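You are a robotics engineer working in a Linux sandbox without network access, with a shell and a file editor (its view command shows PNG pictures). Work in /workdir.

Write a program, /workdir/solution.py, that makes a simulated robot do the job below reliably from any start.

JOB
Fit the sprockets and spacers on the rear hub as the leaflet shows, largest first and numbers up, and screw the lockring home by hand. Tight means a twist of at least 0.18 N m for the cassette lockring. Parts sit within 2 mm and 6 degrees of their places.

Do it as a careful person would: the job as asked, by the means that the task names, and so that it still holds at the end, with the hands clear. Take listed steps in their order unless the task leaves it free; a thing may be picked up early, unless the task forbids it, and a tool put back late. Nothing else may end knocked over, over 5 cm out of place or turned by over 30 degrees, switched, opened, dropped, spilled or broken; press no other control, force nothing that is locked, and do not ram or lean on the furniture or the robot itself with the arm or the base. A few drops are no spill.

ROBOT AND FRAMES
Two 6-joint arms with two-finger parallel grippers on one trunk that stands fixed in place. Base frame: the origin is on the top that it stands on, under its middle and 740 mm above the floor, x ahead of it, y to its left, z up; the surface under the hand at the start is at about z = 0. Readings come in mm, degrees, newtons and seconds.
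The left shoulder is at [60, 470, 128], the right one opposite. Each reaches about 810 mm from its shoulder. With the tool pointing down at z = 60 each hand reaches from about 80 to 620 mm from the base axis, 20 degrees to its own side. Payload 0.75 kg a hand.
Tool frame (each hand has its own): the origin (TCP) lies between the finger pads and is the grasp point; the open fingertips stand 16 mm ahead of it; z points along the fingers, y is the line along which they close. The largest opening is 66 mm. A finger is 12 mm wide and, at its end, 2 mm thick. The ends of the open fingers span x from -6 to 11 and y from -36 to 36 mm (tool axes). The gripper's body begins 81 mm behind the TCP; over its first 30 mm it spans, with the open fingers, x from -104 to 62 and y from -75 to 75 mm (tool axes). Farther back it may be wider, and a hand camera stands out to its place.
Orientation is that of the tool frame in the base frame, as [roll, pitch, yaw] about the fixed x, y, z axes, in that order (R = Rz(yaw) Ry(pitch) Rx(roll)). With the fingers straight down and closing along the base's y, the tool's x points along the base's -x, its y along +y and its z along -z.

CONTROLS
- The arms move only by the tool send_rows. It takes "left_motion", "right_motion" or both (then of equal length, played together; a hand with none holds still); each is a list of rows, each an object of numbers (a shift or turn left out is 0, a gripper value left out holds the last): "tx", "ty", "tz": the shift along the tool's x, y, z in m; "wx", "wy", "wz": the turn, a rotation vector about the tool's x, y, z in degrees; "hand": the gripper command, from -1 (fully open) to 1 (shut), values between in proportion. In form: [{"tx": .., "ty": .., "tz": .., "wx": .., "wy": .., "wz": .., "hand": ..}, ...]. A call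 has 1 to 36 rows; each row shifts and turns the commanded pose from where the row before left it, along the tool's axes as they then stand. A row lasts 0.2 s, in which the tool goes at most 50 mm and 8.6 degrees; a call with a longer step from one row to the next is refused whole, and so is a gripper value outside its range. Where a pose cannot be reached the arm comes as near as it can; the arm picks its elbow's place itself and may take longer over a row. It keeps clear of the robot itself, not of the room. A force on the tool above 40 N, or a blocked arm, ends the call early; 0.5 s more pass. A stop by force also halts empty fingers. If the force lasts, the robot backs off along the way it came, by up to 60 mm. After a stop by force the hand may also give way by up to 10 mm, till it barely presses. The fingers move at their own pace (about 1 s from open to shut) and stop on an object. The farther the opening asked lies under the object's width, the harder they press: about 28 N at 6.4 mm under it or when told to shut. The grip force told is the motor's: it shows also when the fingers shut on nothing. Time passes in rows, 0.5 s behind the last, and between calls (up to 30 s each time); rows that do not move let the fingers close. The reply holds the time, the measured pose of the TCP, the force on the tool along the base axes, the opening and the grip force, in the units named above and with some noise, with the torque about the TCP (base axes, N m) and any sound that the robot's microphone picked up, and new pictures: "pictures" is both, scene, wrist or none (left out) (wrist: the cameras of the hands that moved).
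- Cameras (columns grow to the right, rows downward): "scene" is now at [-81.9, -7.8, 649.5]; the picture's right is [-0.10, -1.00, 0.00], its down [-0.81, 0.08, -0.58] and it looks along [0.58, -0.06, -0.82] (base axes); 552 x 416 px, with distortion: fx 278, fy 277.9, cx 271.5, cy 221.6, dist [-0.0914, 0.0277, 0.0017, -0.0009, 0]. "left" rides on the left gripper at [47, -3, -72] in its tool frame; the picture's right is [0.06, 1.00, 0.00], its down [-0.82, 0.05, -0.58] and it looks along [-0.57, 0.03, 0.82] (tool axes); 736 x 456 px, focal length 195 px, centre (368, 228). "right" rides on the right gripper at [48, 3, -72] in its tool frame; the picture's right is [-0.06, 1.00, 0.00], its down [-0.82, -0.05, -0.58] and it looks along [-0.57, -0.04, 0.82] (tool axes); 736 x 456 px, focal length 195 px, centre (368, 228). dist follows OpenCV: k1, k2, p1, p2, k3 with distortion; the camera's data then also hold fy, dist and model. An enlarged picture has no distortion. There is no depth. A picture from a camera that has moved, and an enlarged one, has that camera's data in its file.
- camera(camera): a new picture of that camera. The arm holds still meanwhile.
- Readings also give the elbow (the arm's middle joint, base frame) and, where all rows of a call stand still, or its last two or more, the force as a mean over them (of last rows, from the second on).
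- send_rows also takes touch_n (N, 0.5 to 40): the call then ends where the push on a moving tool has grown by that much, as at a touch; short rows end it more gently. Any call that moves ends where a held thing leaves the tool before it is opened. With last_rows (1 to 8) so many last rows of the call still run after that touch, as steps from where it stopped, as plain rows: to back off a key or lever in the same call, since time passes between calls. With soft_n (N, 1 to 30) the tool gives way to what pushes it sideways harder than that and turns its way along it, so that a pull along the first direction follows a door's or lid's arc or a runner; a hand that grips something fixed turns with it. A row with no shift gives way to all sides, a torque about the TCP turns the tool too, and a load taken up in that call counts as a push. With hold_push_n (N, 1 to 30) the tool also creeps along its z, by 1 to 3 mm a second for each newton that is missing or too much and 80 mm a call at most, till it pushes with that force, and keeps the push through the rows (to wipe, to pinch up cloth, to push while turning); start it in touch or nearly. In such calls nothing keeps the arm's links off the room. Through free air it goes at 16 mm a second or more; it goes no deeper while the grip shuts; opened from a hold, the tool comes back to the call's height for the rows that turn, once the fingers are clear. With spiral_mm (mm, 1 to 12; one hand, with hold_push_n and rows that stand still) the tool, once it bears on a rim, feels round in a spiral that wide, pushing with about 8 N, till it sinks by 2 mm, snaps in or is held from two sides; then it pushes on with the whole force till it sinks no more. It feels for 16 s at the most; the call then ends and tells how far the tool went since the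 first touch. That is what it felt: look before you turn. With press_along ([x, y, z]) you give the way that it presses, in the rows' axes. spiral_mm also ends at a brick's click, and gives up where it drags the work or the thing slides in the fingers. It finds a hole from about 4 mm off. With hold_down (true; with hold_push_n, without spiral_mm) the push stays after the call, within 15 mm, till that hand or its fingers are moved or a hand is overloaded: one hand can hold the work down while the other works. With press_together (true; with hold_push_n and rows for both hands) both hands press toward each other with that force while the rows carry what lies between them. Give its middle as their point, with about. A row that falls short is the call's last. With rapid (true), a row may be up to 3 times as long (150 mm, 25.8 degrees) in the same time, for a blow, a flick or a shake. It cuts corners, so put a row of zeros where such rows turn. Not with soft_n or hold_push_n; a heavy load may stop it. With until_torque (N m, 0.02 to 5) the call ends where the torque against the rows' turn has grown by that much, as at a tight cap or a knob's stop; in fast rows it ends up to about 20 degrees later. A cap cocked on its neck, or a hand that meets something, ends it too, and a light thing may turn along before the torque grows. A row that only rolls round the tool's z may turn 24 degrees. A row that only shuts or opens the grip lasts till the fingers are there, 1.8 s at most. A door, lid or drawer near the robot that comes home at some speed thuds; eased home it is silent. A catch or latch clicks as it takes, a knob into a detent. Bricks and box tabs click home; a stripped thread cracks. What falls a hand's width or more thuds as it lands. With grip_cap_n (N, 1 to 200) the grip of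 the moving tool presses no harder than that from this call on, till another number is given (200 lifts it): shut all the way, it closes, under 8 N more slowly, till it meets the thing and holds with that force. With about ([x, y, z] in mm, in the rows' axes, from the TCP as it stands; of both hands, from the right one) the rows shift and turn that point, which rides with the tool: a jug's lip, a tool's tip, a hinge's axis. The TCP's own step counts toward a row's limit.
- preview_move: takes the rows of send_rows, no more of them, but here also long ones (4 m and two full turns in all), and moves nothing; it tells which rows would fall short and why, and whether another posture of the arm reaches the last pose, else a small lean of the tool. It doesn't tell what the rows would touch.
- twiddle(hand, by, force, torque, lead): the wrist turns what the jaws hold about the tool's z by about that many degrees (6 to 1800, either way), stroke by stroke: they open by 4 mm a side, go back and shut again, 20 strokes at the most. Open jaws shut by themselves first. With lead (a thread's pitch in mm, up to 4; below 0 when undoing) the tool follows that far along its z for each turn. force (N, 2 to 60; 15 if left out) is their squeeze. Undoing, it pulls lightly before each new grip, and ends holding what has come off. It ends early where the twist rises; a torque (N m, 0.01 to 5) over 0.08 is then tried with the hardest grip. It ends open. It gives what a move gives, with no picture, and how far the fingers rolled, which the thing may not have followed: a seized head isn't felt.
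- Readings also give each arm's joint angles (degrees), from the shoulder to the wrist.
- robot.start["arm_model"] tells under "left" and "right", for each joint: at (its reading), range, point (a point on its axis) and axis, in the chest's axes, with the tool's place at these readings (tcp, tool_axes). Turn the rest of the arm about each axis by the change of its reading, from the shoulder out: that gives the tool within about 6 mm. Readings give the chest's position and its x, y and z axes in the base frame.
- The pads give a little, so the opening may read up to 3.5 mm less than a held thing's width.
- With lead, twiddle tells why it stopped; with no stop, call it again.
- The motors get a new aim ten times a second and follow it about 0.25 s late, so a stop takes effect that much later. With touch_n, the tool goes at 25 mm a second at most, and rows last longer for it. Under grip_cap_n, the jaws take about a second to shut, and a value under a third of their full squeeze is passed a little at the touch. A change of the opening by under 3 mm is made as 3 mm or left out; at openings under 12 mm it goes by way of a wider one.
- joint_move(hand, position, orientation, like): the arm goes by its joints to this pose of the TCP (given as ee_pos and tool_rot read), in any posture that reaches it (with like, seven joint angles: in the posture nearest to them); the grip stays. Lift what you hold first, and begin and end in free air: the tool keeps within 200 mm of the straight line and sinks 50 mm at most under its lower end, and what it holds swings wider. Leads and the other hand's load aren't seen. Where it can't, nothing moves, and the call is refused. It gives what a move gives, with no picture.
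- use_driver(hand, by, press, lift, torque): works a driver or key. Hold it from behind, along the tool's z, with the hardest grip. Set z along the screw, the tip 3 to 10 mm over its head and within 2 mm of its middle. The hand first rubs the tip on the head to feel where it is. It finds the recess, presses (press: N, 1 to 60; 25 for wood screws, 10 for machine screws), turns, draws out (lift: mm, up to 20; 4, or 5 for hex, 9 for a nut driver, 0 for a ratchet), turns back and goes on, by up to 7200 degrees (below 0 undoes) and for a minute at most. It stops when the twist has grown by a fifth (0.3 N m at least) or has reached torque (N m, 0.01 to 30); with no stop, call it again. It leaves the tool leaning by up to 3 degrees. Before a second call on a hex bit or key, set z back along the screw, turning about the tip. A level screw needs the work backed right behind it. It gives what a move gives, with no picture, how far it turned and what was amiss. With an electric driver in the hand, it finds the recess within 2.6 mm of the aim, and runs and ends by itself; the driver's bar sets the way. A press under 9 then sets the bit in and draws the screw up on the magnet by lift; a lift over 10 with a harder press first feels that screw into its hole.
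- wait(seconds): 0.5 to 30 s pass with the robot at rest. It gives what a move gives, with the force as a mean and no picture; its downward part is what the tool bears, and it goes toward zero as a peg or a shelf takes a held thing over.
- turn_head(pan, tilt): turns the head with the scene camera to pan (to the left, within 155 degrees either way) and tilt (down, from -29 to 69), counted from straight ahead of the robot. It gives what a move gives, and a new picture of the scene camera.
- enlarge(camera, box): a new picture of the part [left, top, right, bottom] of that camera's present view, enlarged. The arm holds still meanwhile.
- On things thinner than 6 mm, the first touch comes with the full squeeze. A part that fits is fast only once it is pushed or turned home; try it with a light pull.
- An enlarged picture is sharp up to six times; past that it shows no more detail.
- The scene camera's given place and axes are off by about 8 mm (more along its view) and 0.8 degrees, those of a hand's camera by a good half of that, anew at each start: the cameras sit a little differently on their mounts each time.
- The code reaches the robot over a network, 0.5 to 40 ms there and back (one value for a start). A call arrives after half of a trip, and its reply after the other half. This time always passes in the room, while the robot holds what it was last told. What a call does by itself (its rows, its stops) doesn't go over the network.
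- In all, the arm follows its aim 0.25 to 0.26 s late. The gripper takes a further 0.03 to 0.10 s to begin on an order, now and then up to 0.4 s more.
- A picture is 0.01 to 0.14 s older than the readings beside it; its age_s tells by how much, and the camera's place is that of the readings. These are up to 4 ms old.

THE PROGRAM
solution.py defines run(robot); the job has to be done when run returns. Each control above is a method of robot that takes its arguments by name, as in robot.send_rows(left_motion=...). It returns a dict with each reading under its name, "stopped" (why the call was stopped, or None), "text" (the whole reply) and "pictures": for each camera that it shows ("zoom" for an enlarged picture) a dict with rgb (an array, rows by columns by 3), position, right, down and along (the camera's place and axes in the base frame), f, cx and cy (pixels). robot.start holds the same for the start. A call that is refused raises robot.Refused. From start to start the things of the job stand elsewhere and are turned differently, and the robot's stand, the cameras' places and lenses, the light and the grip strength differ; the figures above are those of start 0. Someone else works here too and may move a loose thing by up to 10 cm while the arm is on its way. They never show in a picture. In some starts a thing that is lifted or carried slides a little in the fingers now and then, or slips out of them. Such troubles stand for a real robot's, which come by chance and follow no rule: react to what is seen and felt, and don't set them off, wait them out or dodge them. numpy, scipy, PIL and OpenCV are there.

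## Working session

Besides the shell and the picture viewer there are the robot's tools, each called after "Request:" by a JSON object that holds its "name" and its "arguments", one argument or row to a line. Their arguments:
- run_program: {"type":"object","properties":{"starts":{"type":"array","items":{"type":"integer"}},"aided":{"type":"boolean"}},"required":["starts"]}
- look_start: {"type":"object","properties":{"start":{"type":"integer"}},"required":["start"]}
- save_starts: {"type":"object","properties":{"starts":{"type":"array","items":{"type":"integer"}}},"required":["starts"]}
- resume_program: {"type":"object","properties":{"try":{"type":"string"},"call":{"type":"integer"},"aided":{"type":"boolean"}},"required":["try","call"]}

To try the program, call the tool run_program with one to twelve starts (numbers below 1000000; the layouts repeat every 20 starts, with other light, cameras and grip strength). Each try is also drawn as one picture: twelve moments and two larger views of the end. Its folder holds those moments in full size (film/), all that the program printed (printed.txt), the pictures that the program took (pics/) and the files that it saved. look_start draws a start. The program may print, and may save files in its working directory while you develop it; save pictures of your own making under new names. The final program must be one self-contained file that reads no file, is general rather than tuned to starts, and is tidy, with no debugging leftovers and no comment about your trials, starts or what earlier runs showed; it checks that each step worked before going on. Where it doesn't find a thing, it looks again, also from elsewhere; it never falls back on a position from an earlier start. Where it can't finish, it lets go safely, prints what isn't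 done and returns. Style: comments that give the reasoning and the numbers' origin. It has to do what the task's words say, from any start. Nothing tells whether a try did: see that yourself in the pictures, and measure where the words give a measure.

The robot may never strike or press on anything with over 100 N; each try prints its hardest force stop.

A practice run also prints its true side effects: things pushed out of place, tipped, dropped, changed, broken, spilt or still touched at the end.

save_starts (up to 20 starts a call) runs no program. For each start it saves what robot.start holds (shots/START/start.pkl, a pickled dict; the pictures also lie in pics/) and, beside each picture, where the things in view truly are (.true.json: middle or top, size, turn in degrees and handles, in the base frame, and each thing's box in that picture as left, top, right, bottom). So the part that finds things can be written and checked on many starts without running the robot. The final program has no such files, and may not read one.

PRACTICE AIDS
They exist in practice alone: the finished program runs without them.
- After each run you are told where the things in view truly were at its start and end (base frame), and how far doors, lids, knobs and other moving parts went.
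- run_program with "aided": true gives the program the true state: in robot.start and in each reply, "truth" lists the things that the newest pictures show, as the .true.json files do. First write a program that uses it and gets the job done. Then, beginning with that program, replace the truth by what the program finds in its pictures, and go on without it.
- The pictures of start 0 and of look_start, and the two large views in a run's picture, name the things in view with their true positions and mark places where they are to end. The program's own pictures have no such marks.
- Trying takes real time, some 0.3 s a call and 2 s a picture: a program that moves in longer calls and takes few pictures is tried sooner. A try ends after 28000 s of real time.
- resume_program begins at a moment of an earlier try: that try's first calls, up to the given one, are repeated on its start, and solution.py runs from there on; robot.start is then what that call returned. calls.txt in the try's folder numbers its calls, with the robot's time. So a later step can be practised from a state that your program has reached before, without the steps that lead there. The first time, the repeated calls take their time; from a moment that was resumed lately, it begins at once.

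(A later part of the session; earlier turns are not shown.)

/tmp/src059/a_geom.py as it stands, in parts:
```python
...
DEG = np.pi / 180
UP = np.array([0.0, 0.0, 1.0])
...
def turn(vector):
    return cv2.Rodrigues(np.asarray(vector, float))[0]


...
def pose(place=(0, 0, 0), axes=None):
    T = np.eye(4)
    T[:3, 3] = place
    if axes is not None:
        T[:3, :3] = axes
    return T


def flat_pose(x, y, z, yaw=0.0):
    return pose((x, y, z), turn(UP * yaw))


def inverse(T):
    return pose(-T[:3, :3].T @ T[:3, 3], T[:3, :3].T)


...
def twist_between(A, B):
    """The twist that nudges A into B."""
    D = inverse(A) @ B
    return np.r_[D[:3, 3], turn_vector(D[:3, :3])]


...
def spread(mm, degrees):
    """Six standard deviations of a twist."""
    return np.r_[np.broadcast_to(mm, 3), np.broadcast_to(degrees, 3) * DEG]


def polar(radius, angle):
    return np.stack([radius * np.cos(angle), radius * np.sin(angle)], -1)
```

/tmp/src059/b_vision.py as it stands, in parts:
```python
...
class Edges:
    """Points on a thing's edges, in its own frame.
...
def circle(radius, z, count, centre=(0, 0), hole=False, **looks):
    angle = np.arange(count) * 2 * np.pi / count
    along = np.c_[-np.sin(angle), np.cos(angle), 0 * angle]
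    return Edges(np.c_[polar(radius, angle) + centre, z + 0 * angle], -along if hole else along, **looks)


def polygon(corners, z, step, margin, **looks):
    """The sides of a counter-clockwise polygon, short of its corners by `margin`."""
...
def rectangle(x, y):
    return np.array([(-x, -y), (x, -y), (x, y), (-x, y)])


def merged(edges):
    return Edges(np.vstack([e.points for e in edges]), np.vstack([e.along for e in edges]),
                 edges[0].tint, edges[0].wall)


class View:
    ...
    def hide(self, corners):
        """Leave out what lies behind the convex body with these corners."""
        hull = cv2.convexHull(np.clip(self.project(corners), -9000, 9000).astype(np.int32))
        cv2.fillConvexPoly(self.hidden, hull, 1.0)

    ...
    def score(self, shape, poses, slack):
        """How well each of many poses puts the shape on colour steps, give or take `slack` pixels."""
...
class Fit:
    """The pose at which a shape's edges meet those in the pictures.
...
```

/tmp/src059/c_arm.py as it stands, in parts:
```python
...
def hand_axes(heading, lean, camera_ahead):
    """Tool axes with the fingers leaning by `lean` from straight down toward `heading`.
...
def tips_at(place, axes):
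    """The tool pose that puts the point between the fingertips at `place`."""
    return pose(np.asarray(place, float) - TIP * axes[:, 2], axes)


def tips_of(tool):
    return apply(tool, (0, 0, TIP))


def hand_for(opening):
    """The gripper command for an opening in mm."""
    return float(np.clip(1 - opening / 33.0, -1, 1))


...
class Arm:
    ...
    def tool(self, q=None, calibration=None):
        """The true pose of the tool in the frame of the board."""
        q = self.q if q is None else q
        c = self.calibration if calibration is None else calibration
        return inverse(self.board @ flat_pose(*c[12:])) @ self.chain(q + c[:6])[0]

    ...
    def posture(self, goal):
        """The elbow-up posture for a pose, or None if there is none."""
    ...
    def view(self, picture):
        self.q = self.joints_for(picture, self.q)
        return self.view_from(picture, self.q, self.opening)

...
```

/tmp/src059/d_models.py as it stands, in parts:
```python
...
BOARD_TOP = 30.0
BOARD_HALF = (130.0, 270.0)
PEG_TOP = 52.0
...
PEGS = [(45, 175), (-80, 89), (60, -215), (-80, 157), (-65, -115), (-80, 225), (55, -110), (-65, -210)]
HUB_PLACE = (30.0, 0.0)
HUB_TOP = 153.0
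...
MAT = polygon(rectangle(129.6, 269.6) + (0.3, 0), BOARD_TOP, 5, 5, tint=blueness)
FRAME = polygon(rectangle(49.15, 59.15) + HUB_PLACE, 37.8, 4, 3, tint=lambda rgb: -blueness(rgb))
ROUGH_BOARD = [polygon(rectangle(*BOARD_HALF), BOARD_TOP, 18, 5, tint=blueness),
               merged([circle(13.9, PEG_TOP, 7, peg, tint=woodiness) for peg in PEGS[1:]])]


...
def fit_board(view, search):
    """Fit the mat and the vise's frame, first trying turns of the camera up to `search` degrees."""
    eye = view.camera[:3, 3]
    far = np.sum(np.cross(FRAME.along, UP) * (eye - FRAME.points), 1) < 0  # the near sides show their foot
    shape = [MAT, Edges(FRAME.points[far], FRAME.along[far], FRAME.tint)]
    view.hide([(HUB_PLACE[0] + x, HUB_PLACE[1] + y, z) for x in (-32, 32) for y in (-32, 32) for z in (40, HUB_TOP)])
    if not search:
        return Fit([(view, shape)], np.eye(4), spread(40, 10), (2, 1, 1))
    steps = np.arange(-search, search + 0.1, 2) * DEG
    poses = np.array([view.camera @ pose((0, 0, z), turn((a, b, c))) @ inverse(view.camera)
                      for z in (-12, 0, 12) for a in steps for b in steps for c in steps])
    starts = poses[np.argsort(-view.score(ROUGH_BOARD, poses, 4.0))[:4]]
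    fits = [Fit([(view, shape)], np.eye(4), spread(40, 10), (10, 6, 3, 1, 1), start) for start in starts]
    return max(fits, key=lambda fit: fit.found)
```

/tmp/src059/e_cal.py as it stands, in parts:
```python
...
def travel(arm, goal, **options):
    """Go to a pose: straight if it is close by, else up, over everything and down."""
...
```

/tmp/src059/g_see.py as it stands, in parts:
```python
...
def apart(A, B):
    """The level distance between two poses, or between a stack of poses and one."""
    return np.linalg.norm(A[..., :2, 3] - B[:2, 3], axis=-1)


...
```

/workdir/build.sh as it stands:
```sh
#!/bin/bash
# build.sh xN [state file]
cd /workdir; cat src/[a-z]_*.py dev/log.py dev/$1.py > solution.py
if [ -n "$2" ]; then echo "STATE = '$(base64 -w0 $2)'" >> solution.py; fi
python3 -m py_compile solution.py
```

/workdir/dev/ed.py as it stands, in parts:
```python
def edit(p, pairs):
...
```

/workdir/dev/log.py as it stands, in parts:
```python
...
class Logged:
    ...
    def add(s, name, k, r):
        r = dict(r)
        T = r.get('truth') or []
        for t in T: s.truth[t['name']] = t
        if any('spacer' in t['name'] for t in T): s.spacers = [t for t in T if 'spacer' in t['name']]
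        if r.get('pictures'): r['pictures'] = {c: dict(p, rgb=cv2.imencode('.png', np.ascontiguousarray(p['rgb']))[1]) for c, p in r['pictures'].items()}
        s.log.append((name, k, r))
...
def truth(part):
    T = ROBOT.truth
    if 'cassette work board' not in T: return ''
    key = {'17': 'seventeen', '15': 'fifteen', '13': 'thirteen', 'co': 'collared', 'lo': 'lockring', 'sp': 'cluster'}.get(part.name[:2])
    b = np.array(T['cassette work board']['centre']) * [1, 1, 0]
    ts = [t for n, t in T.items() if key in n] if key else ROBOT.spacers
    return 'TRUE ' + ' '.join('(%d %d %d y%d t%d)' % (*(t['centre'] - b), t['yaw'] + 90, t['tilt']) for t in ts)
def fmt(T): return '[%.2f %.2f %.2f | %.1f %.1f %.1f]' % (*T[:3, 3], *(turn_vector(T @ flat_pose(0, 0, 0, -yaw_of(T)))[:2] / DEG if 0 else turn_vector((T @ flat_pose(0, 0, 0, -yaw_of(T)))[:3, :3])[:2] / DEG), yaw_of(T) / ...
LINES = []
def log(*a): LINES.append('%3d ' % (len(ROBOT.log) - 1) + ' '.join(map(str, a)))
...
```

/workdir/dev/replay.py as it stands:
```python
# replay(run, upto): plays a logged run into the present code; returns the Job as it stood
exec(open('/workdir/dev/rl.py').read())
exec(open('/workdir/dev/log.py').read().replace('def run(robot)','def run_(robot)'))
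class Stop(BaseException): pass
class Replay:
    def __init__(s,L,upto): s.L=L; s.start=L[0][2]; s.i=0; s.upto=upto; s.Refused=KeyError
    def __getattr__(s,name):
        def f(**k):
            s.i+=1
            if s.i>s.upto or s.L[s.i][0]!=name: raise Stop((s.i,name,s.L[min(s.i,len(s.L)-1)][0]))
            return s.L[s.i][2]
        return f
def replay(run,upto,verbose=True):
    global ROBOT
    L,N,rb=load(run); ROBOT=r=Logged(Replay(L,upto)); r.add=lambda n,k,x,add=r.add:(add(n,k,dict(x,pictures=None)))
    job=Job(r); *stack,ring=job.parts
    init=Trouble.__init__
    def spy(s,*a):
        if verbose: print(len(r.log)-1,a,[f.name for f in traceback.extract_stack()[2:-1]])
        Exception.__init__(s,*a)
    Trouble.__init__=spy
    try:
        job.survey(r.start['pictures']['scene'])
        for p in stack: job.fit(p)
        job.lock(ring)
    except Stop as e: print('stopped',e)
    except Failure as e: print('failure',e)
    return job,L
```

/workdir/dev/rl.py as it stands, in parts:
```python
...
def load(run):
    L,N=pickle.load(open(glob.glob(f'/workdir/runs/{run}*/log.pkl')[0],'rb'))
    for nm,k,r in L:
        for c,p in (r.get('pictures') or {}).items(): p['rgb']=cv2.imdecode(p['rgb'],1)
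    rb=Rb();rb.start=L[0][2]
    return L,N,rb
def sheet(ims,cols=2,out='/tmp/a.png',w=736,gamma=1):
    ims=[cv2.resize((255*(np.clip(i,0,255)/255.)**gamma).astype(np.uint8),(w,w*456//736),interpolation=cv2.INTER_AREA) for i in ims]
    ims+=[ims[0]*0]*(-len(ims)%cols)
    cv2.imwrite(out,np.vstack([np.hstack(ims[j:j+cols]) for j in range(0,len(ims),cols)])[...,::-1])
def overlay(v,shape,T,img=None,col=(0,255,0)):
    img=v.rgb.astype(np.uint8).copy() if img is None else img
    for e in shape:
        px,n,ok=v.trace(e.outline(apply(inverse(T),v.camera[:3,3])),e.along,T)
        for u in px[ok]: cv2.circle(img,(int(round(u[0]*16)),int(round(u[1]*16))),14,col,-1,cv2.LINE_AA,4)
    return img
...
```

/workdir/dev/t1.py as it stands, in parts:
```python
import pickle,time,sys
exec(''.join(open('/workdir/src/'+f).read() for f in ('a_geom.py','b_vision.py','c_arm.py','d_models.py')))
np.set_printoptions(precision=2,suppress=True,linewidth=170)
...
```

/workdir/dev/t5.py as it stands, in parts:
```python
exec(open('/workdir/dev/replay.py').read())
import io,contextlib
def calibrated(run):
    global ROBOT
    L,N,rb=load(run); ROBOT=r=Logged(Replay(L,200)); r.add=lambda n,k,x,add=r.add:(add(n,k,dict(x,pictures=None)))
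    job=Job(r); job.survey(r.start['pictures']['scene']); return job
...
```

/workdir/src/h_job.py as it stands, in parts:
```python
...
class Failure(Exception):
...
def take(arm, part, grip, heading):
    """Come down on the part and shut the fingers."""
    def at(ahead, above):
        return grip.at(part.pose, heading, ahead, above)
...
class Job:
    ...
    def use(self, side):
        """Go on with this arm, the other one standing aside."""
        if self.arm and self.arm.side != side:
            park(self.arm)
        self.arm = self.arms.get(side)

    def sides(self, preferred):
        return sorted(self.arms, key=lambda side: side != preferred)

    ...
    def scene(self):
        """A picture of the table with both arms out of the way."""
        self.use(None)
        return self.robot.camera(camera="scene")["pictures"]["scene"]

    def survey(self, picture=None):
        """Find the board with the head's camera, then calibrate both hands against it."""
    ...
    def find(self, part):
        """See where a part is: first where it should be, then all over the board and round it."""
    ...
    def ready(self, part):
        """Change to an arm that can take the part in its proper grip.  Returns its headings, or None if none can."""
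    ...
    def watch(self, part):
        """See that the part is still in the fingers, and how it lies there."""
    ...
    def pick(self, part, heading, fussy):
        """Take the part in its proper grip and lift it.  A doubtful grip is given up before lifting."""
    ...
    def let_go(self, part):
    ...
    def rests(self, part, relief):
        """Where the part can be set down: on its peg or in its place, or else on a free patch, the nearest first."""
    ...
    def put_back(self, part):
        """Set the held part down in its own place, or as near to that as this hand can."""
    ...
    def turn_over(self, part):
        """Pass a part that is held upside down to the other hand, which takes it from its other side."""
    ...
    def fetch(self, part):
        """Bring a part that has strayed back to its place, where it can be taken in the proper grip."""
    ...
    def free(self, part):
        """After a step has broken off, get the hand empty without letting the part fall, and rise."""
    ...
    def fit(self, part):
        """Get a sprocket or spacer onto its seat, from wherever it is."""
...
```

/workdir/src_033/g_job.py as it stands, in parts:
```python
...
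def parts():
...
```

```bash
cd /workdir && diff -r /tmp/src059 src | head -90; cat > dev/t6.py <<'EOF'
exec(open('/workdir/dev/replay.py').read())
old_fit=fit_board
def new_fit(view, search):
    eye = view.camera[:3, 3]
    far = np.sum(np.cross(FRAME.along, UP) * (eye - FRAME.points), 1) < 0
    shape = [MAT, Edges(FRAME.points[far], FRAME.along[far], FRAME.tint)]
    view.hide([(HUB_PLACE[0] + x, HUB_PLACE[1] + y, z) for x in (-32, 32) for y in (-32, 32) for z in (40, HUB_TOP)])
    if not search:
        return Fit([(view, shape)], np.eye(4), spread(40, 10), (2, 1, 1))
    steps = np.arange(-search, search + 0.1, 2) * DEG
    poses = np.array([view.camera @ pose((0, 0, z), turn((a, b, c))) @ inverse(view.camera)
                      for z in (-12, 0, 12) for a in steps for b in steps for c in steps])
    starts = list(poses[np.argsort(-view.score(ROUGH_BOARD, poses, 4.0))[:4]])
    starts += [Fit([(view, ROUGH_BOARD)], np.eye(4), spread(40, 10), (12, 8, 5), start).pose for start in starts]
    fits = [Fit([(view, shape)], np.eye(4), spread(40, 10), (10, 6, 3, 1, 1) if i < 4 else (4, 2, 1, 1), start) for i,start in enumerate(starts)]
    FOUND.append([f.found for f in fits])
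    return max(fits, key=lambda fit: fit.found)
fit_board=new_fit
for run_ in sys.argv[1:]:
    L,N,rb=load(run_); ROBOT=r=Logged(Replay(L,200)); r.add=lambda n,k,x,add=r.add:(add(n,k,dict(x,pictures=None)))
    job=Job(r); LINES.clear(); FOUND=[]
    try: job.survey(r.start['pictures']['scene'])
    except BaseException as e: print('EXC',repr(e))
    F=np.array(FOUND); a,b=F[:,:4].max(1),F[:,4:].max(1)
    print(run_,[l.split('calibrated')[1] for l in LINES if 'calibrated' in l]); print('    ',[(i,x,y) for i,(x,y) in enumerate(zip(a.tolist(),b.tolist())) if abs(x-y)>6],flush=True)
EOF
timeout 300 python3 dev/t6.py 060_start208 060_start207 058_start100
```

```text
diff -r /tmp/src059/h_job.py src/h_job.py
28a29,34
>     elif grip.open < grip.width + 8:
>         # With so little room a finger could land on the rim and tip the part, so the fingers slide in from behind.
>         settle(arm, at(-22, 11), 2.0, 3)
>         settle(arm, at(-22, -2), 1.0, 1.5)
>         arm.move(at(-2, -2), 4)
>         settle(arm, at(0, 0), 1.2, 1.0)
307c313
<         """Where the part can be set down: on its peg or in its place, or else on a free patch of the mat."""
---
>         """Where the part can be set down: on its peg or in its place, or else on a free patch, the nearest first."""
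309,310c315,319
<         places = [np.array([x, y, BOARD_TOP]) for x in range(-100, 101, 20) for y in range(-240, 241, 20)]
<         free = [place for place in places if np.all(relief.under(place + patch) == BOARD_TOP)]
---
>         # On the mat; and where the board stands far off, only the table before it is in reach of both arms.
>         rows = [(x, BOARD_TOP) for x in range(-100, 101, 20)] + [(-BOARD_HALF[0] - part.reach - 25, 0)]
>         places = [np.array([x, y, z]) for x, z in rows for y in range(-240, 241, 20)]
>         free = [place for place in places
>                 if np.all(relief.under(place + patch) == place[2]) and apply(self.board, place)[0] > 85]
363c372
<         """The arm, grip and heading that clear the surroundings best, and if may be let the part be brought home."""
---
>         """The arm, grip and heading that clear the surroundings best and let the part be brought home, or near."""
364a374,377
>         own, *free = self.rests(part, relief)
> 
>         def gets_to(place, arm, grip, heading):
>             return self.rest_for(part, arm, Hold(grip, part.pose, heading), relief, [place], 6) is not None
375,384c388,402
<         # A part that is to be turned over changes hands, so there the other hand goes first.
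<         sides = self.sides(part.side)[::-1 if part.flipped else 1]
<         own = self.rests(part, relief)[:1]
<         for homeward, (_, grip, heading), side in itertools.product((not part.flipped, False), choices, sides):
<             arm, goals = self.arms[side], [grip.at(part.pose, heading), aloft(grip.at(part.pose, heading, 0, 30))]
<             if reaches(arm, goals, 5 * DEG) and not (
<                     homeward and self.rest_for(part, arm, Hold(grip, part.pose, heading), relief, own, 6) is None):
<                 log('  stray grip', side, fmt(grip.tool), 'heading %.0f' % (heading / DEG), homeward)  # dbg
<                 return arm, grip, heading
<         raise Failure("the %s lies where the hand cannot take it" % part.name)
---
>         ways = [(self.arms[side], grip, heading) for _, grip, heading in choices for side in self.sides(part.side)]
>         if part.flipped:
>             ways.sort(key=lambda way: way[0].side == part.side)  # it will change hands, so the other one goes first
>         second_best = {}
>         for way in ways:
>             arm, grip, heading = way
>             if reaches(arm, [grip.at(part.pose, heading), aloft(grip.at(part.pose, heading, 0, 30))], 5 * DEG):
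>                 if part.flipped or gets_to(own, *way):
>                     return way
>                 second_best.setdefault((arm, grip), way)
>         if not second_best:
>             raise Failure("the %s lies where the hand cannot take it" % part.name)
>         # On a free patch it may lie at any turn, so only the arm and the grip decide how near it gets.
>         ways = list(second_best.values())
>         return next((way for place in free for way in ways if gets_to(place, *way)), ways[0])
447a466
>             log('  stray grip', arm.side, fmt(grip.tool), 'heading %.0f' % (heading / DEG))  # dbg
616c635
<         for attempt in range(14):
---
>         for attempt in range(20):
060_start208 [' [1.2  1.88 1.16 0.65 2.46 2.85 1.28]', ' [13.45 16.56 38.37 23.76 18.1  19.18 36.2 ]', ' [1.21 1.98 1.59 1.   1.92 2.15 1.57]', ' [4.09 7.37 2.2  2.27 2.62 1.61 1.51]']
     [(9, 195, 175), (12, 73, 52), (13, 159, 140), (22, 150, 143)]
060_start207 [' [1.15 0.45 0.98 1.29 1.73 1.42 1.77]', ' [0.8  0.75 1.17 1.93 1.55 1.61 0.9 ]']
     []
058_start100 [' [0.75 1.55 1.08 1.9  3.19 1.98 2.01]', ' [1.87 2.94 1.39 1.8  3.09 2.43 2.72]']
     []
```

```bash
cd /workdir && cat > dev/t7.py <<'EOF'
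exec(open('/workdir/dev/replay.py').read())
old_fit=fit_board; VIEWS=[]
def spy(view,search):
    f=old_fit(view,search); VIEWS.append((view,search,f)); return f
fit_board=spy
L,N,rb=load('060_start208'); ROBOT=r=Logged(Replay(L,200)); r.add=lambda n,k,x,add=r.add:(add(n,k,dict(x,pictures=None)))
job=Job(r); job.survey(r.start['pictures']['scene'])
print([(i,s,f.found,round(f.share,2)) for i,(v,s,f) in enumerate(VIEWS)])
v,s,f=VIEWS[15]; v2,s2,f2=VIEWS[43]; v3,_,f3=VIEWS[50]
print('first pass guess',fmt(v.camera),'fit',fmt(inverse(f.pose)@v.camera)); print('second pass guess',fmt(v2.camera),'fit',fmt(inverse(f2.pose)@v2.camera))
print('motion',twist_between(v.camera,inverse(f.pose)@v.camera)/spread(1,1), twist_between(v2.camera,inverse(f2.pose)@v2.camera)/spread(1,1))
ims=[]
for vv,ff in ((v,f),(v2,f2)):
    for T in (np.eye(4),ff.pose):
        im=overlay(vv,[MAT,FRAME],T); ims.append(overlay(vv,ROUGH_BOARD[1:],T,im,(255,0,0)))
sheet(ims,2,gamma=0.8)
pickle.dump([(x[0],x[1]) for x in (VIEWS[15],)],open('/tmp/v208.pkl','wb')) if 0 else None
EOF
python3 dev/t7.py
```

```text
[(0, 8, np.int64(185), np.float64(0.99)), (1, 6, np.int64(125), np.float64(0.89)), (2, 4, np.int64(159), np.float64(0.99)), (3, 4, np.int64(130), np.float64(0.88)), (4, 2, np.int64(250), np.float64(0.97)), (5, 2, np.int64(133), np.float64(0.99)), (6, 2, np.int64(145), np.float64(0.97)), (7, 0, np.int64(192), np.float64(0.99)), (8, 0, np.int64(136), np.float64(0.89)), (9, 0, np.int64(164), np.float64(1.0)), (10, 0, np.int64(128), np.float64(0.87)), (11, 0, np.int64(249), np.float64(0.97)), (12, 0, np.int64(134), np.float64(0.99)), (13, 0, np.int64(144), np.float64(0.97)), (14, 8, np.int64(182), np.float64(0.94)), (15, 6, np.int64(144), np.float64(0.79)), (16, 4, np.int64(195), np.float64(0.85)), (17,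 4, np.int64(32), np.float64(0.21)), (18, 2, np.int64(17), np.float64(0.07)), (19, 2, np.int64(45), np.float64(0.33)), (20, 2, np.int64(151), np.float64(0.61)), (21, 0, np.int64(126), np.float64(0.67)), (22, 0, np.int64(125), np.float64(0.73)), (23, 0, np.int64(150), np.float64(0.84)), (24, 0, np.int64(21), np.float64(0.13)), (25, 0, np.int64(17), np.float64(0.06)), (26, 0, np.int64(76), np.float64(0.42)), (27, 0, np.int64(153), np.float64(0.69)), (28, 8, np.int64(185), np.float64(0.99)), (29, 6, np.int64(133), np.float64(0.92)), (30, 4, np.int64(162), np.float64(0.99)), (31, 4, np.int64(136), np.float64(0.91)), (32, 2, np.int64(256), np.float64(0.97)), (33, 2, np.int64(133), np.float64(0.99)), (34, 2, np.int64(148), np.float64(0.97)), (35, 0, np.int64(193), np.float64(1.0)), (36, 0, np.int64(148), np.float64(0.92)), (37, 0, np.int64(163), np.float64(1.0)), (38, 0, np.int64(133), np.float64(0.9)), (39, 0, np.int64(225), np.float64(0.97)), (40, 0, np.int64(133), np.float64(0.99)), (41, 0, np.int64(149), np.float64(0.97)), (42, 8, np.int64(187), np.float64(0.94)), (43, 6, np.int64(150), np.float64(0.94)), (44, 4, np.int64(145), np.float64(0.99)), (45, 4, np.int64(139), np.float64(0.86)), (46, 2, np.int64(240), np.float64(0.97)), (47, 2, np.int64(137), np.float64(0.99)), (48, 2, np.int64(206), np.float64(0.98)), (49, 0, np.int64(186), np.float64(0.94)), (50, 0, np.int64(147), np.float64(0.95)), (51, 0, np.int64(160), np.float64(1.0)), (52, 0, np.int64(142), np.float64(0.87)), (53, 0, np.int64(262), np.float64(0.97)), (54, 0, np.int64(138), np.float64(0.99)), (55, 0, np.int64(207), np.float64(0.98))]
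first pass guess [-113.75 170.46 245.00 | -9.7 159.4 95.1] fit [-75.77 118.09 270.97 | -29.5 164.8 108.7]
second pass guess [-115.08 170.20 245.78 | -1.8 159.7 92.3] fit [-84.14 153.85 268.56 | -9.3 166.1 97.5]
motion [-53.44  43.03 -12.34   7.79   1.2    0.57] [-15.66  37.2  -10.7    6.63   0.4    0.2 ]
```

View /tmp/a.png

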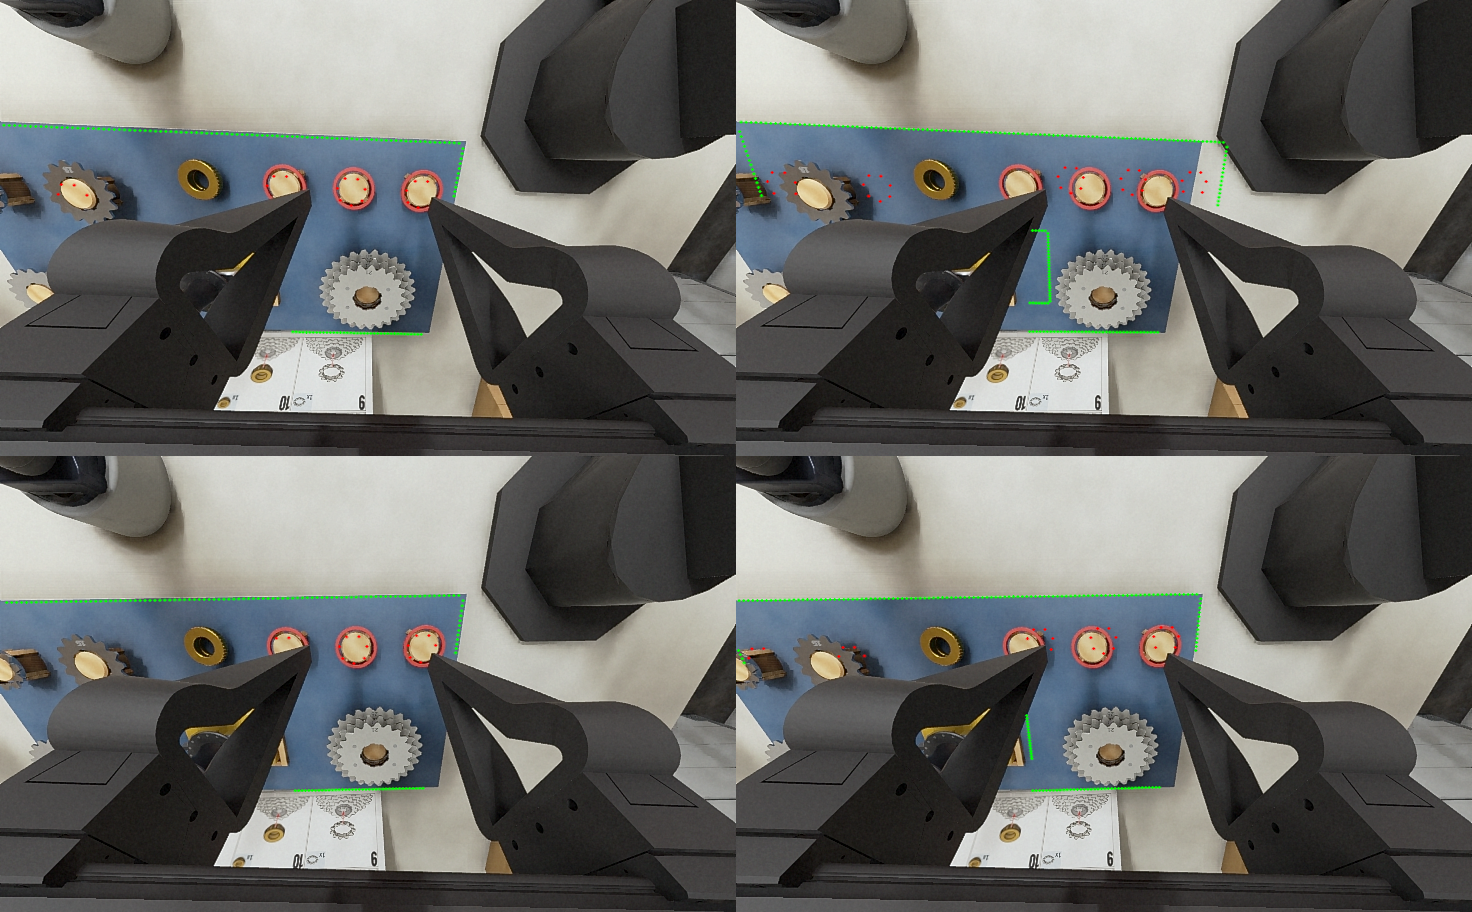

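```bash
cd /workdir && cat > dev/t6.py <<'EOF'
exec(open('/workdir/dev/replay.py').read())
old_fit=fit_board
def new_fit(view, search):
    eye = view.camera[:3, 3]
    far = np.sum(np.cross(FRAME.along, UP) * (eye - FRAME.points), 1) < 0
    shape = [MAT, Edges(FRAME.points[far], FRAME.along[far], FRAME.tint)]
    view.hide([(HUB_PLACE[0] + x, HUB_PLACE[1] + y, z) for x in (-32, 32) for y in (-32, 32) for z in (40, HUB_TOP)])
    if not search:
        return Fit([(view, shape)], np.eye(4), spread(40, 10), (2, 1, 1))
    steps = np.arange(-search, search + 0.1, 2) * DEG
    poses = np.array([view.camera @ pose((0, 0, z), turn((a, b, c))) @ inverse(view.camera)
                      for z in (-12, 0, 12) for a in steps for b in steps for c in steps])
    starts = poses[np.argsort(-view.score(ROUGH_BOARD, poses, 4.0))[:4]]
    fits = [Fit([(view, shape + ROUGH_BOARD[1:])], np.eye(4), spread(40, 10), (10, 6, 3, 1, 1), start) for start in starts]
    return max(fits, key=lambda fit: 2 * fit.found - fit.visible)
for run_ in sys.argv[1:]:
    L,N,rb=load(run_); out=[]
    for fb in (old_fit,new_fit):
        V=[]
        def fit_board(view,search):
            f=fb(view,search); V.append((search,inverse(f.pose)@view.camera)); return f
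        ROBOT=r=Logged(Replay(L,31)); r.add=lambda n,k,x,add=r.add:(add(n,k,dict(x,pictures=None)))
        r.r.upto=200; job=Job(r); LINES.clear()
        try: job.survey(r.start['pictures']['scene'])
        except BaseException as e: LINES.append('calibrated [99]')
        m=[max(map(float,l.split('calibrated')[1].strip(' []').split())) for l in LINES if 'calibrated' in l][:2]
        a=[c for s,c in V if s][:14]; b=[c for s,c in V if not s][:14]
        dev=[np.linalg.norm((x-y)[:3,3]) for x,y in zip(a,b)]
        out.append((m,max(dev) if dev else -1,[job.arms[s].tool(job.arms[s].posture(tips_at((30,0,150),hand_axes(-0.8*job.arms[s].sign,0.4,True))) if fb is old_fit else Q[s]) for s in job.arms]))
        if fb is old_fit: Q={s:job.arms[s].posture(tips_at((30,0,150),hand_axes(-0.8*job.arms[s].sign,0.4,True))) for s in job.arms}
    print(run_,'old',out[0][0],'%.0f'%out[0][1],'new',out[1][0],'%.0f'%out[1][1],'tip diff',[round(float(np.linalg.norm(tips_of(x)-tips_of(y))),2) for x,y in zip(out[0][2],out[1][2])],flush=True)
EOF
A=$(ls runs | grep -E "^(060|058|057)_"); B=$(ls runs | grep -E "^(056|055|054)_"); (timeout 560 python3 dev/t6.py $A > /tmp/t6a.txt 2>&1 &); timeout 560 python3 dev/t6.py $B > /tmp/t6b.txt 2>&1; sleep 10; cat /tmp/t6a.txt /tmp/t6b.txt
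```

```text
057_start66 old [2.94, 3.15] 2 new [2.94, 3.12] 1 tip diff [0.02, 0.02]
057_start68 old [2.51, 5.5] 1 new [2.52, 5.67] 1 tip diff [0.01, 0.01]
057_start70 old [1.92, 3.12] 2 new [1.9, 3.09] 1 tip diff [0.02, 0.01]
057_start71 old [6.06, 1.89] 1 new [6.06, 1.89] 4 tip diff [0.04, 0.01]
057_start75 old [1.51, 1.23] 3 new [1.52, 1.19] 2 tip diff [0.01, 0.02]
057_start76 old [3.87, 1.69] 23 new [3.89, 1.75] 2 tip diff [0.02, 0.06]
057_start80 old [3.23, 3.2] 1 new [3.24, 3.17] 2 tip diff [0.02, 0.04]
057_start86 old [4.45, 1.88] 9 new [4.31, 1.81] 3 tip diff [0.11, 0.02]
058_start100 old [3.19, 3.11] 1 new [3.14, 2.99] 2 tip diff [0.05, 0.03]
058_start106 old [9.78, 1.7] 23 new [3.03, 1.75] 6 tip diff [1.29, 0.02]
058_start116 old [3.29, 1.65] 1 new [3.21, 1.68] 2 tip diff [0.02, 0.02]
058_start75 old [1.43, 1.65] 2 new [1.48, 1.56] 5 tip diff [0.01, 0.05]
058_start80 old [3.57, 3.45] 1 new [3.62, 3.57] 2 tip diff [0.04, 0.03]
058_start86 old [4.13, 2.81] 1 new [4.12, 2.83] 2 tip diff [0.05, 0.05]
058_start95 old [2.14, 1.72] 2 new [2.27, 1.7] 2 tip diff [0.02, 0.01]
058_start96 old [2.88, 2.35] 3 new [2.79, 2.43] 8 tip diff [0.01, 0.02]
060_start207 old [1.76, 1.98] 1 new [1.82, 1.93] 1 tip diff [0.02, 0.01]
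060_start208 old [2.85, 39.44] 53 new [2.84, 99.0] 2 tip diff [0.23, 3.71]
054_start36 old [2.17, 2.55] 1 new [2.09, 2.35] 3 tip diff [0.02, 0.03]
054_start40 old [4.45, 3.91] 0 new [4.42, 3.92] 2 tip diff [0.02, 0.01]
054_start42 old [3.51, 2.46] 3 new [3.57, 2.55] 3 tip diff [0.03, 0.03]
054_start49 old [2.05, 3.73] 1 new [2.02, 3.67] 2 tip diff [0.02, 0.01]
054_start51 old [6.2, 1.58] 6 new [6.38, 1.54] 3 tip diff [0.07, 0.01]
054_start55 old [1.48, 1.52] 1 new [1.48, 1.53] 2 tip diff [0.02, 0.01]
055_start12 old [2.53, 2.07] 3 new [2.61, 2.07] 3 tip diff [0.06, 0.02]
055_start15 old [1.48, 1.62] 1 new [1.59, 1.58] 2 tip diff [0.03, 0.01]
055_start4 old [3.84, 1.56] 5 new [3.77, 1.55] 3 tip diff [0.02, 0.01]
056_start60 old [3.2, 3.4] 4 new [3.2, 3.42] 4 tip diff [0.02, 0.03]
056_start61 old [1.51, 2.69] 1 new [1.63, 2.85] 2 tip diff [0.03, 0.04]
056_start66 old [2.86, 1.61] 2 new [2.93, 1.64] 1 tip diff [0.01, 0.02]
056_start67 old [1.95, 1.99] 0 new [1.99, 2.0] 1 tip diff [0.01, 0.02]
056_start70 old [2.56, 3.4] 2 new [2.57, 3.44] 3 tip diff [0.03, 0.0]
056_start72 old [1.95, 1.73] 3 new [2.02, 1.72] 2 tip diff [0.02, 0.03]
056_start74 old [2.94, 2.85] 1 new [2.97, 2.9] 3 tip diff [0.02, 0.02]
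056_start77 old [1.52, 4.25] 1 new [1.49, 4.26] 1 tip diff [0.02, 0.01]
056_start78 old [2.63, 3.17] 11 new [2.56, 3.19] 5 tip diff [0.0, 0.01]
056_start79 old [2.37, 1.52] 3 new [2.22, 1.5] 2 tip diff [0.04, 0.01]
```

```bash
cd /workdir && python3 - <<'EOF'
exec(open('dev/ed.py').read())
edit('d_models.py',[
("""ROUGH_BOARD = [polygon(rectangle(*BOARD_HALF), BOARD_TOP, 18, 5, tint=blueness),
               merged([circle(13.9, PEG_TOP, 7, peg, tint=woodiness) for peg in PEGS[1:]])]
""","""PEG_TOPS = merged([circle(13.9, PEG_TOP, 7, peg, tint=woodiness) for peg in PEGS[1:]])
ROUGH_BOARD = [polygon(rectangle(*BOARD_HALF), BOARD_TOP, 18, 5, tint=blueness), PEG_TOPS]
"""),
("""    fits = [Fit([(view, shape)], np.eye(4), spread(40, 10), (10, 6, 3, 1, 1), start) for start in starts]
    return max(fits, key=lambda fit: fit.found)
""","""    # The pegs' edges are less exact, but keep a first fit from sliding along the mat's long sides.
    fits = [Fit([(view, shape + [PEG_TOPS])], np.eye(4), spread(40, 10), (10, 6, 3, 1, 1), start) for start in starts]
    return max(fits, key=lambda fit: fit.found - fit.visible / 2)
""")])
EOF
cat > /tmp/t8.py <<'EOF'
exec(open('/workdir/dev/replay.py').read())
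L,N,rb=load('060_start208'); ROBOT=r=Logged(Replay(L,200)); r.add=lambda n,k,x,add=r.add:(add(n,k,dict(x,pictures=None)))
job=Job(r)
try: job.survey(r.start['pictures']['scene'])
except BaseException as e: print(repr(e))
print('\n'.join(LINES))
EOF
python3 /tmp/t8.py; grep -n "STATE\|restore" dev/x2[0-3].py | head; cat dev/x22.py; cat runs/060_start208/lines.txt | grep -n -A14 "== *15-tooth"
```

```text
Trouble('the left arm was stopped: it fell short')
  4    station share 0.96 found 208
  6    station share 0.87 found 145
  8    station share 0.96 found 183
 10    station share 0.84 found 147
 12    station share 0.96 found 276
 14    station share 0.92 found 156
 16    station share 0.93 found 164
 16    station share 0.99 found 192
 16    station share 0.91 found 138
 16    station share 1.00 found 163
 16    station share 0.87 found 128
 16    station share 0.97 found 250
 16    station share 0.99 found 134
 16    station share 0.97 found 144
 16 right calibrated [1.25 1.96 1.19 0.63 2.54 2.84 1.34]
 20    station share 0.92 found 207
 22    station share 0.93 found 149
 24    station share 0.97 found 175
dev/x20.py:16:    job = restore(robot, base64.b64decode(STATE)); ring = job.parts[-1]; arm = job.arm
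dev/x21.py:2:    job = restore(robot, base64.b64decode(STATE)); ring = job.parts[-1]
def trimmed(arm, goal, lever):
    """joint values near the present ones, the shoulder still"""
    free = [0, 2, 3, 4, 5]
    def misses(d):
        q = arm.q.copy(); q[free] += d; T = arm.tool(q)
        return np.r_[tips_of(T) - tips_of(goal), lever * twist_between(T, goal)[3:]]
    q = arm.q.copy(); q[free] += least_squares(misses, np.zeros(5)).x
    return q
def experiment(robot):
    arm = Arm(robot, 'left'); r = Arm(robot, 'right'); park(r, False)
    rng = np.random.default_rng(1); LAG = Arm.LAG.copy()
    for place, head, lean, ca in (((476, 121, 159), 75, 0, False), ((300, 110, 170), 75, 0, False), ((200, 200, 110), 36, 28, True)):
        goal0 = tips_at(place, hand_axes(azimuth(arm, place) + head * DEG, lean * DEG, ca))
        arm.go(arm.swing(arm.posture(overhead(arm, goal0)))); log('q', arm.solve(goal0, arm.q) / DEG)
        for mode in ('old', 'trim', 'trim-half'):
            E = []
            for k in range(6):
                goal = pose(rng.normal(size=3) * [1, 1, 0.5]) @ goal0
                arm.move(pose(np.r_[rng.normal(size=2), 9]) @ goal, 15)
                arm.move(goal, 4); e = [tips_of(arm.tool()) - tips_of(goal)]
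                for it in range(3):
                    if mode == 'old': arm.move(goal, 4)
                    else:
                        arm.LAG = LAG * (np.array([1, 1, .5, .5, .5, .5]) if mode == 'trim-half' else 1)
                        arm.go([trimmed(arm, goal, 40)]); arm.LAG = LAG
                    e.append(tips_of(arm.tool()) - tips_of(goal))
                arm.send([], rest=5); e.append(tips_of(arm.tool()) - tips_of(goal)); E.append(e)
            E = np.array(E)
            log('%-9s' % mode, 'z', np.sqrt((E[..., 2] ** 2).mean(0)), 'xy', np.sqrt((E[..., :2] ** 2).sum(-1).mean(0)), 'ang %.1f' % (np.linalg.norm(twist_between(arm.tool(), goal)[3:]) / DEG))
        rise(arm)
    for l in LINES: print(l)
130:183 ==  15-tooth sprocket TRUE (-65 -115 49 y0 t0)
131-188  located  [-64.75 -115.59 47.74 | 0.1 -0.1 -0.1] sh 0.98
132-195  held     [-64.77 -114.38 47.87 | 0.1 -0.1 0.3] sh 0.93 moved [-0.02  1.21 -0.13  0.1  -0.14  0.39] 61.8
133-195    grip: depth -0.5 tilt 0.1 61.8
134-198  held     [-66.09 -115.65 183.37 | 0.3 -0.3 0.5] sh 0.78 moved [ 0.07  0.43 -0.17  0.11 -0.32 -0.02] 61.8
135-200   attempt 
136-202  held     [27.72 -0.25 162.93 | 3.9 -5.9 0.1] sh 0.78 moved [-0.14  0.75 -0.1   0.13  0.08  0.04] 61.8
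137-202  hub      [29.38 0.83 152.99 | -0.0 0.0 -0.0] sh 0.57
138-203   press  [-2.61 -0.11 -0.11 | 0.1 -7.2 0.2] [-2.8  0.  -4.   7. ] [-0.5  0.   4.1]
139-204   press  [0.07 -0.30 -2.32 | -0.1 -6.6 -0.2] [ 2.41  0.   -4.    7.  ] [-2.7 -4.4  3.2]
140-205   press  [0.08 -0.26 -2.66 | -0.3 -5.9 -0.2] [ 3.21  0.   -4.    6.  ] [ -4.4 -13.5  -0.5]
141-206   press  [-0.39 -0.50 -7.26 | 0.0 0.1 -0.0] [ 0.08 -0.26 -7.    0.  ] [-0.2 -2.1 -3. ]
142-207  held     [29.38 0.34 145.89 | -0.2 0.2 -0.0] sh 0.51 moved [ 0.07  0.14  0.15 -0.21  0.08  0.  ] 61.8
143-207   on [-0.26 -0.41 -7.11 | -0.1 0.3 -0.0]
144-210 --  15-tooth sprocket TRUE (30 1 143 y0 t0)
```

```bash
cd /workdir && cat > dev/x26.py <<'EOF'
def true_pose(part, job):
    job.scene(); return truth(part)
def experiment(robot):
    job = Job(robot); job.survey(robot.start["pictures"]["scene"])
    part = job.parts[4]
    for e in (0, 2, -2, 3, -3, 1.2, -1.2):
        log('== error', e)
        try:
            job.before = job.scene(); job.find(part)
            first, second = job.ready(part)
            arm, grip, real = job.arm, part.grip, part.pose
            travel(arm, grip.at(real, first, 0, 28), hand=hand_for(grip.open))
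            part.pose = pose(np.r_[polar(e, first + np.pi / 2), 0]) @ real
            part.hold = take(arm, part, grip, first); job.watch(part)
            slip = inverse(part.hold.meant) @ part.hold.ring
            log('   GRIP', fmt(slip), 'part', fmt(arm.tool() @ part.hold.ring), arm.opening, truth(part))
            job.let_go(part)
        except Trouble as t:
            log('TROUBLE', t, truth(part)); job.free(part)
    part = job.parts[2]
    job.before = job.scene(); job.find(part)
    # carry the 17T to the far left patch
    first, second = job.ready(part); job.pick(part, first, False); job.turn_over(part)
    part.flipped = True; keep = part.home; part.home = flat_pose(0, 100, BOARD_TOP); rests = job.rests
    job.rests = lambda p, r: rests(p, r)[1:]
    job.put_back(part); job.rests = rests; part.home = keep; part.flipped = False
    log('LAID', fmt(part.pose), true_pose(part, job))
    for n in range(8):
        try:
            job.find(part); log('FOUND', fmt(part.pose), part.flipped, truth(part))
            if apart(part.pose, part.home) < 7 and job.ready(part): log('RECOVERED', true_pose(part, job)); break
            job.fetch(part)
        except Trouble as t:
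            log('TROUBLE', t, truth(part)); job.free(part)
    job.use(None)
EOF
./build.sh x26
```

```text
(no output)
```

Request:
{"name": "run_program", "arguments": {
  "starts": [100,207,86],
  "aided": true
}}

```text
start 100: the program ran to its end; ended at 517 s after 248 calls; force stops 0; side effects: none; picture: runs/062_start100/film.png
truly, at the start (base frame, mm): sprocket cluster middle [385.0, 195.0, 54.0], turned -90.0 degrees; spacer ring middle [260.0, 245.0, 50.0], turned -90.0 degrees; seventeen-tooth sprocket middle [400.0, -195.0, 49.0], turned -90.0 degrees; spacer ring middle [260.0, 177.0, 50.0], turned -90.0 degrees; fifteen-tooth sprocket middle [275.0, -95.0, 49.0], turned -90.0 degrees; spacer ring middle [260.0, 109.0, 50.0], turned -90.0 degrees; thirteen-tooth sprocket middle [395.0, -90.0, 49.0], turned -90.0 degrees; collared sprocket middle [275.0, -190.0, 51.0], turned -90.0 degrees; cassette lockring middle [258.0, 20.0, 37.0], turned -90.0 degrees; rear hub middle [370.0, 20.0, 92.0], turned -90.0 degrees; cassette work board middle [340.0, 20.0, 26.0], turned -90.0 degrees; cassette leaflet middle [609.0, 77.0, 133.0], turned -84.0 degrees
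truly, at the end (base frame, mm): sprocket cluster middle [385.0, 195.0, 54.0], turned -90.0 degrees; spacer ring middle [260.0, 245.0, 50.0], turned -90.0 degrees; seventeen-tooth sprocket middle [400.0, -195.0, 49.0], turned -92.0 degrees; spacer ring middle [260.0, 177.0, 50.0], turned -90.0 degrees; fifteen-tooth sprocket middle [276.0, -94.0, 49.0], turned -87.0 degrees; spacer ring middle [260.0, 109.0, 50.0], turned -90.0 degrees; thirteen-tooth sprocket middle [395.0, -90.0, 49.0], turned -90.0 degrees; collared sprocket middle [275.0, -190.0, 51.0], turned -90.0 degrees; cassette lockring middle [258.0, 20.0, 37.0], turned -90.0 degrees; rear hub middle [370.0, 20.0, 92.0], turned -90.0 degrees; cassette work board middle [340.0, 20.0, 26.0], turned -90.0 degrees; cassette leaflet middle [609.0, 77.0, 133.0], turned -84.0 degrees
248 DONE

start 207: the program ran to its end; ended at 364 s after 188 calls; force stops 0; side effects: cs is still touched; picture: runs/062_start207/film.png
truly, at the start (base frame, mm): sprocket cluster middle [285.0, 195.0, 54.0], turned -90.0 degrees; spacer ring middle [160.0, 245.0, 50.0], turned -90.0 degrees; seventeen-tooth sprocket middle [300.0, -195.0, 49.0], turned -90.0 degrees; spacer ring middle [160.0, 177.0, 50.0], turned -90.0 degrees; fifteen-tooth sprocket middle [175.0, -95.0, 49.0], turned -90.0 degrees; spacer ring middle [160.0, 109.0, 50.0], turned -90.0 degrees; thirteen-tooth sprocket middle [295.0, -90.0, 49.0], turned -90.0 degrees; collared sprocket middle [175.0, -190.0, 51.0], turned -90.0 degrees; cassette lockring middle [158.0, 20.0, 37.0], turned -90.0 degrees; rear hub middle [270.0, 20.0, 92.0], turned -90.0 degrees; cassette work board middle [240.0, 20.0, 26.0], turned -90.0 degrees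; cassette leaflet middle [531.0, -77.0, 133.0], turned -95.0 degrees
truly, at the end (base frame, mm): sprocket cluster middle [285.0, 195.0, 54.0], turned -90.0 degrees; spacer ring middle [160.0, 245.0, 50.0], turned -90.0 degrees; seventeen-tooth sprocket middle [293.0, -11.0, 300.0], turned 86.0 degrees; spacer ring middle [160.0, 177.0, 50.0], turned -90.0 degrees; fifteen-tooth sprocket middle [176.0, -95.0, 49.0], turned -56.0 degrees; spacer ring middle [160.0, 109.0, 50.0], turned -90.0 degrees; thirteen-tooth sprocket middle [295.0, -90.0, 49.0], turned -90.0 degrees; collared sprocket middle [175.0, -190.0, 51.0], turned -90.0 degrees; cassette lockring middle [158.0, 20.0, 37.0], turned -90.0 degrees; rear hub middle [270.0, 20.0, 92.0], turned -90.0 degrees; cassette work board middle [240.0, 20.0, 26.0], turned -90.0 degrees; cassette leaflet middle [531.0, -77.0, 133.0], turned -95.0 degrees; spares tin middle [560.0, -465.0, 28.0], turned -96.0 degrees
188 FAILED the 17-tooth sprocket cannot be set down

start 86: the program ran to its end; ended at 602 s after 273 calls; force stops 0; side effects: none; picture: runs/062_start86/film.png
truly, at the start (base frame, mm): sprocket cluster middle [385.0, 245.0, 54.0], turned -90.0 degrees; spacer ring middle [260.0, 295.0, 50.0], turned -90.0 degrees; seventeen-tooth sprocket middle [400.0, -145.0, 49.0], turned -90.0 degrees; spacer ring middle [260.0, 227.0, 50.0], turned -90.0 degrees; fifteen-tooth sprocket middle [275.0, -45.0, 49.0], turned -90.0 degrees; spacer ring middle [260.0, 159.0, 50.0], turned -90.0 degrees; thirteen-tooth sprocket middle [395.0, -40.0, 49.0], turned -90.0 degrees; collared sprocket middle [275.0, -140.0, 51.0], turned -90.0 degrees; cassette lockring middle [258.0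, 70.0, 37.0], turned -90.0 degrees; rear hub middle [370.0, 70.0, 92.0], turned -90.0 degrees; cassette work board middle [340.0, 70.0, 26.0], turned -90.0 degrees; cassette leaflet middle [639.0, 178.0, 133.0], turned -91.0 degrees
truly, at the end (base frame, mm): sprocket cluster middle [385.0, 245.0, 54.0], turned -90.0 degrees; spacer ring middle [260.0, 295.0, 50.0], turned -90.0 degrees; seventeen-tooth sprocket middle [400.0, -146.0, 49.0], turned -90.0 degrees; spacer ring middle [260.0, 227.0, 50.0], turned -90.0 degrees; fifteen-tooth sprocket middle [276.0, -46.0, 49.0], turned -102.0 degrees; spacer ring middle [260.0, 159.0, 50.0], turned -90.0 degrees; thirteen-tooth sprocket middle [395.0, -40.0, 49.0], turned -90.0 degrees; collared sprocket middle [275.0, -140.0, 51.0], turned -90.0 degrees; cassette lockring middle [258.0, 70.0, 37.0], turned -90.0 degrees; rear hub middle [370.0, 70.0, 92.0], turned -90.0 degrees; cassette work board middle [340.0, 70.0, 26.0], turned -90.0 degrees; cassette leaflet middle [639.0, 178.0, 133.0], turned -91.0 degrees
273 DONE
```

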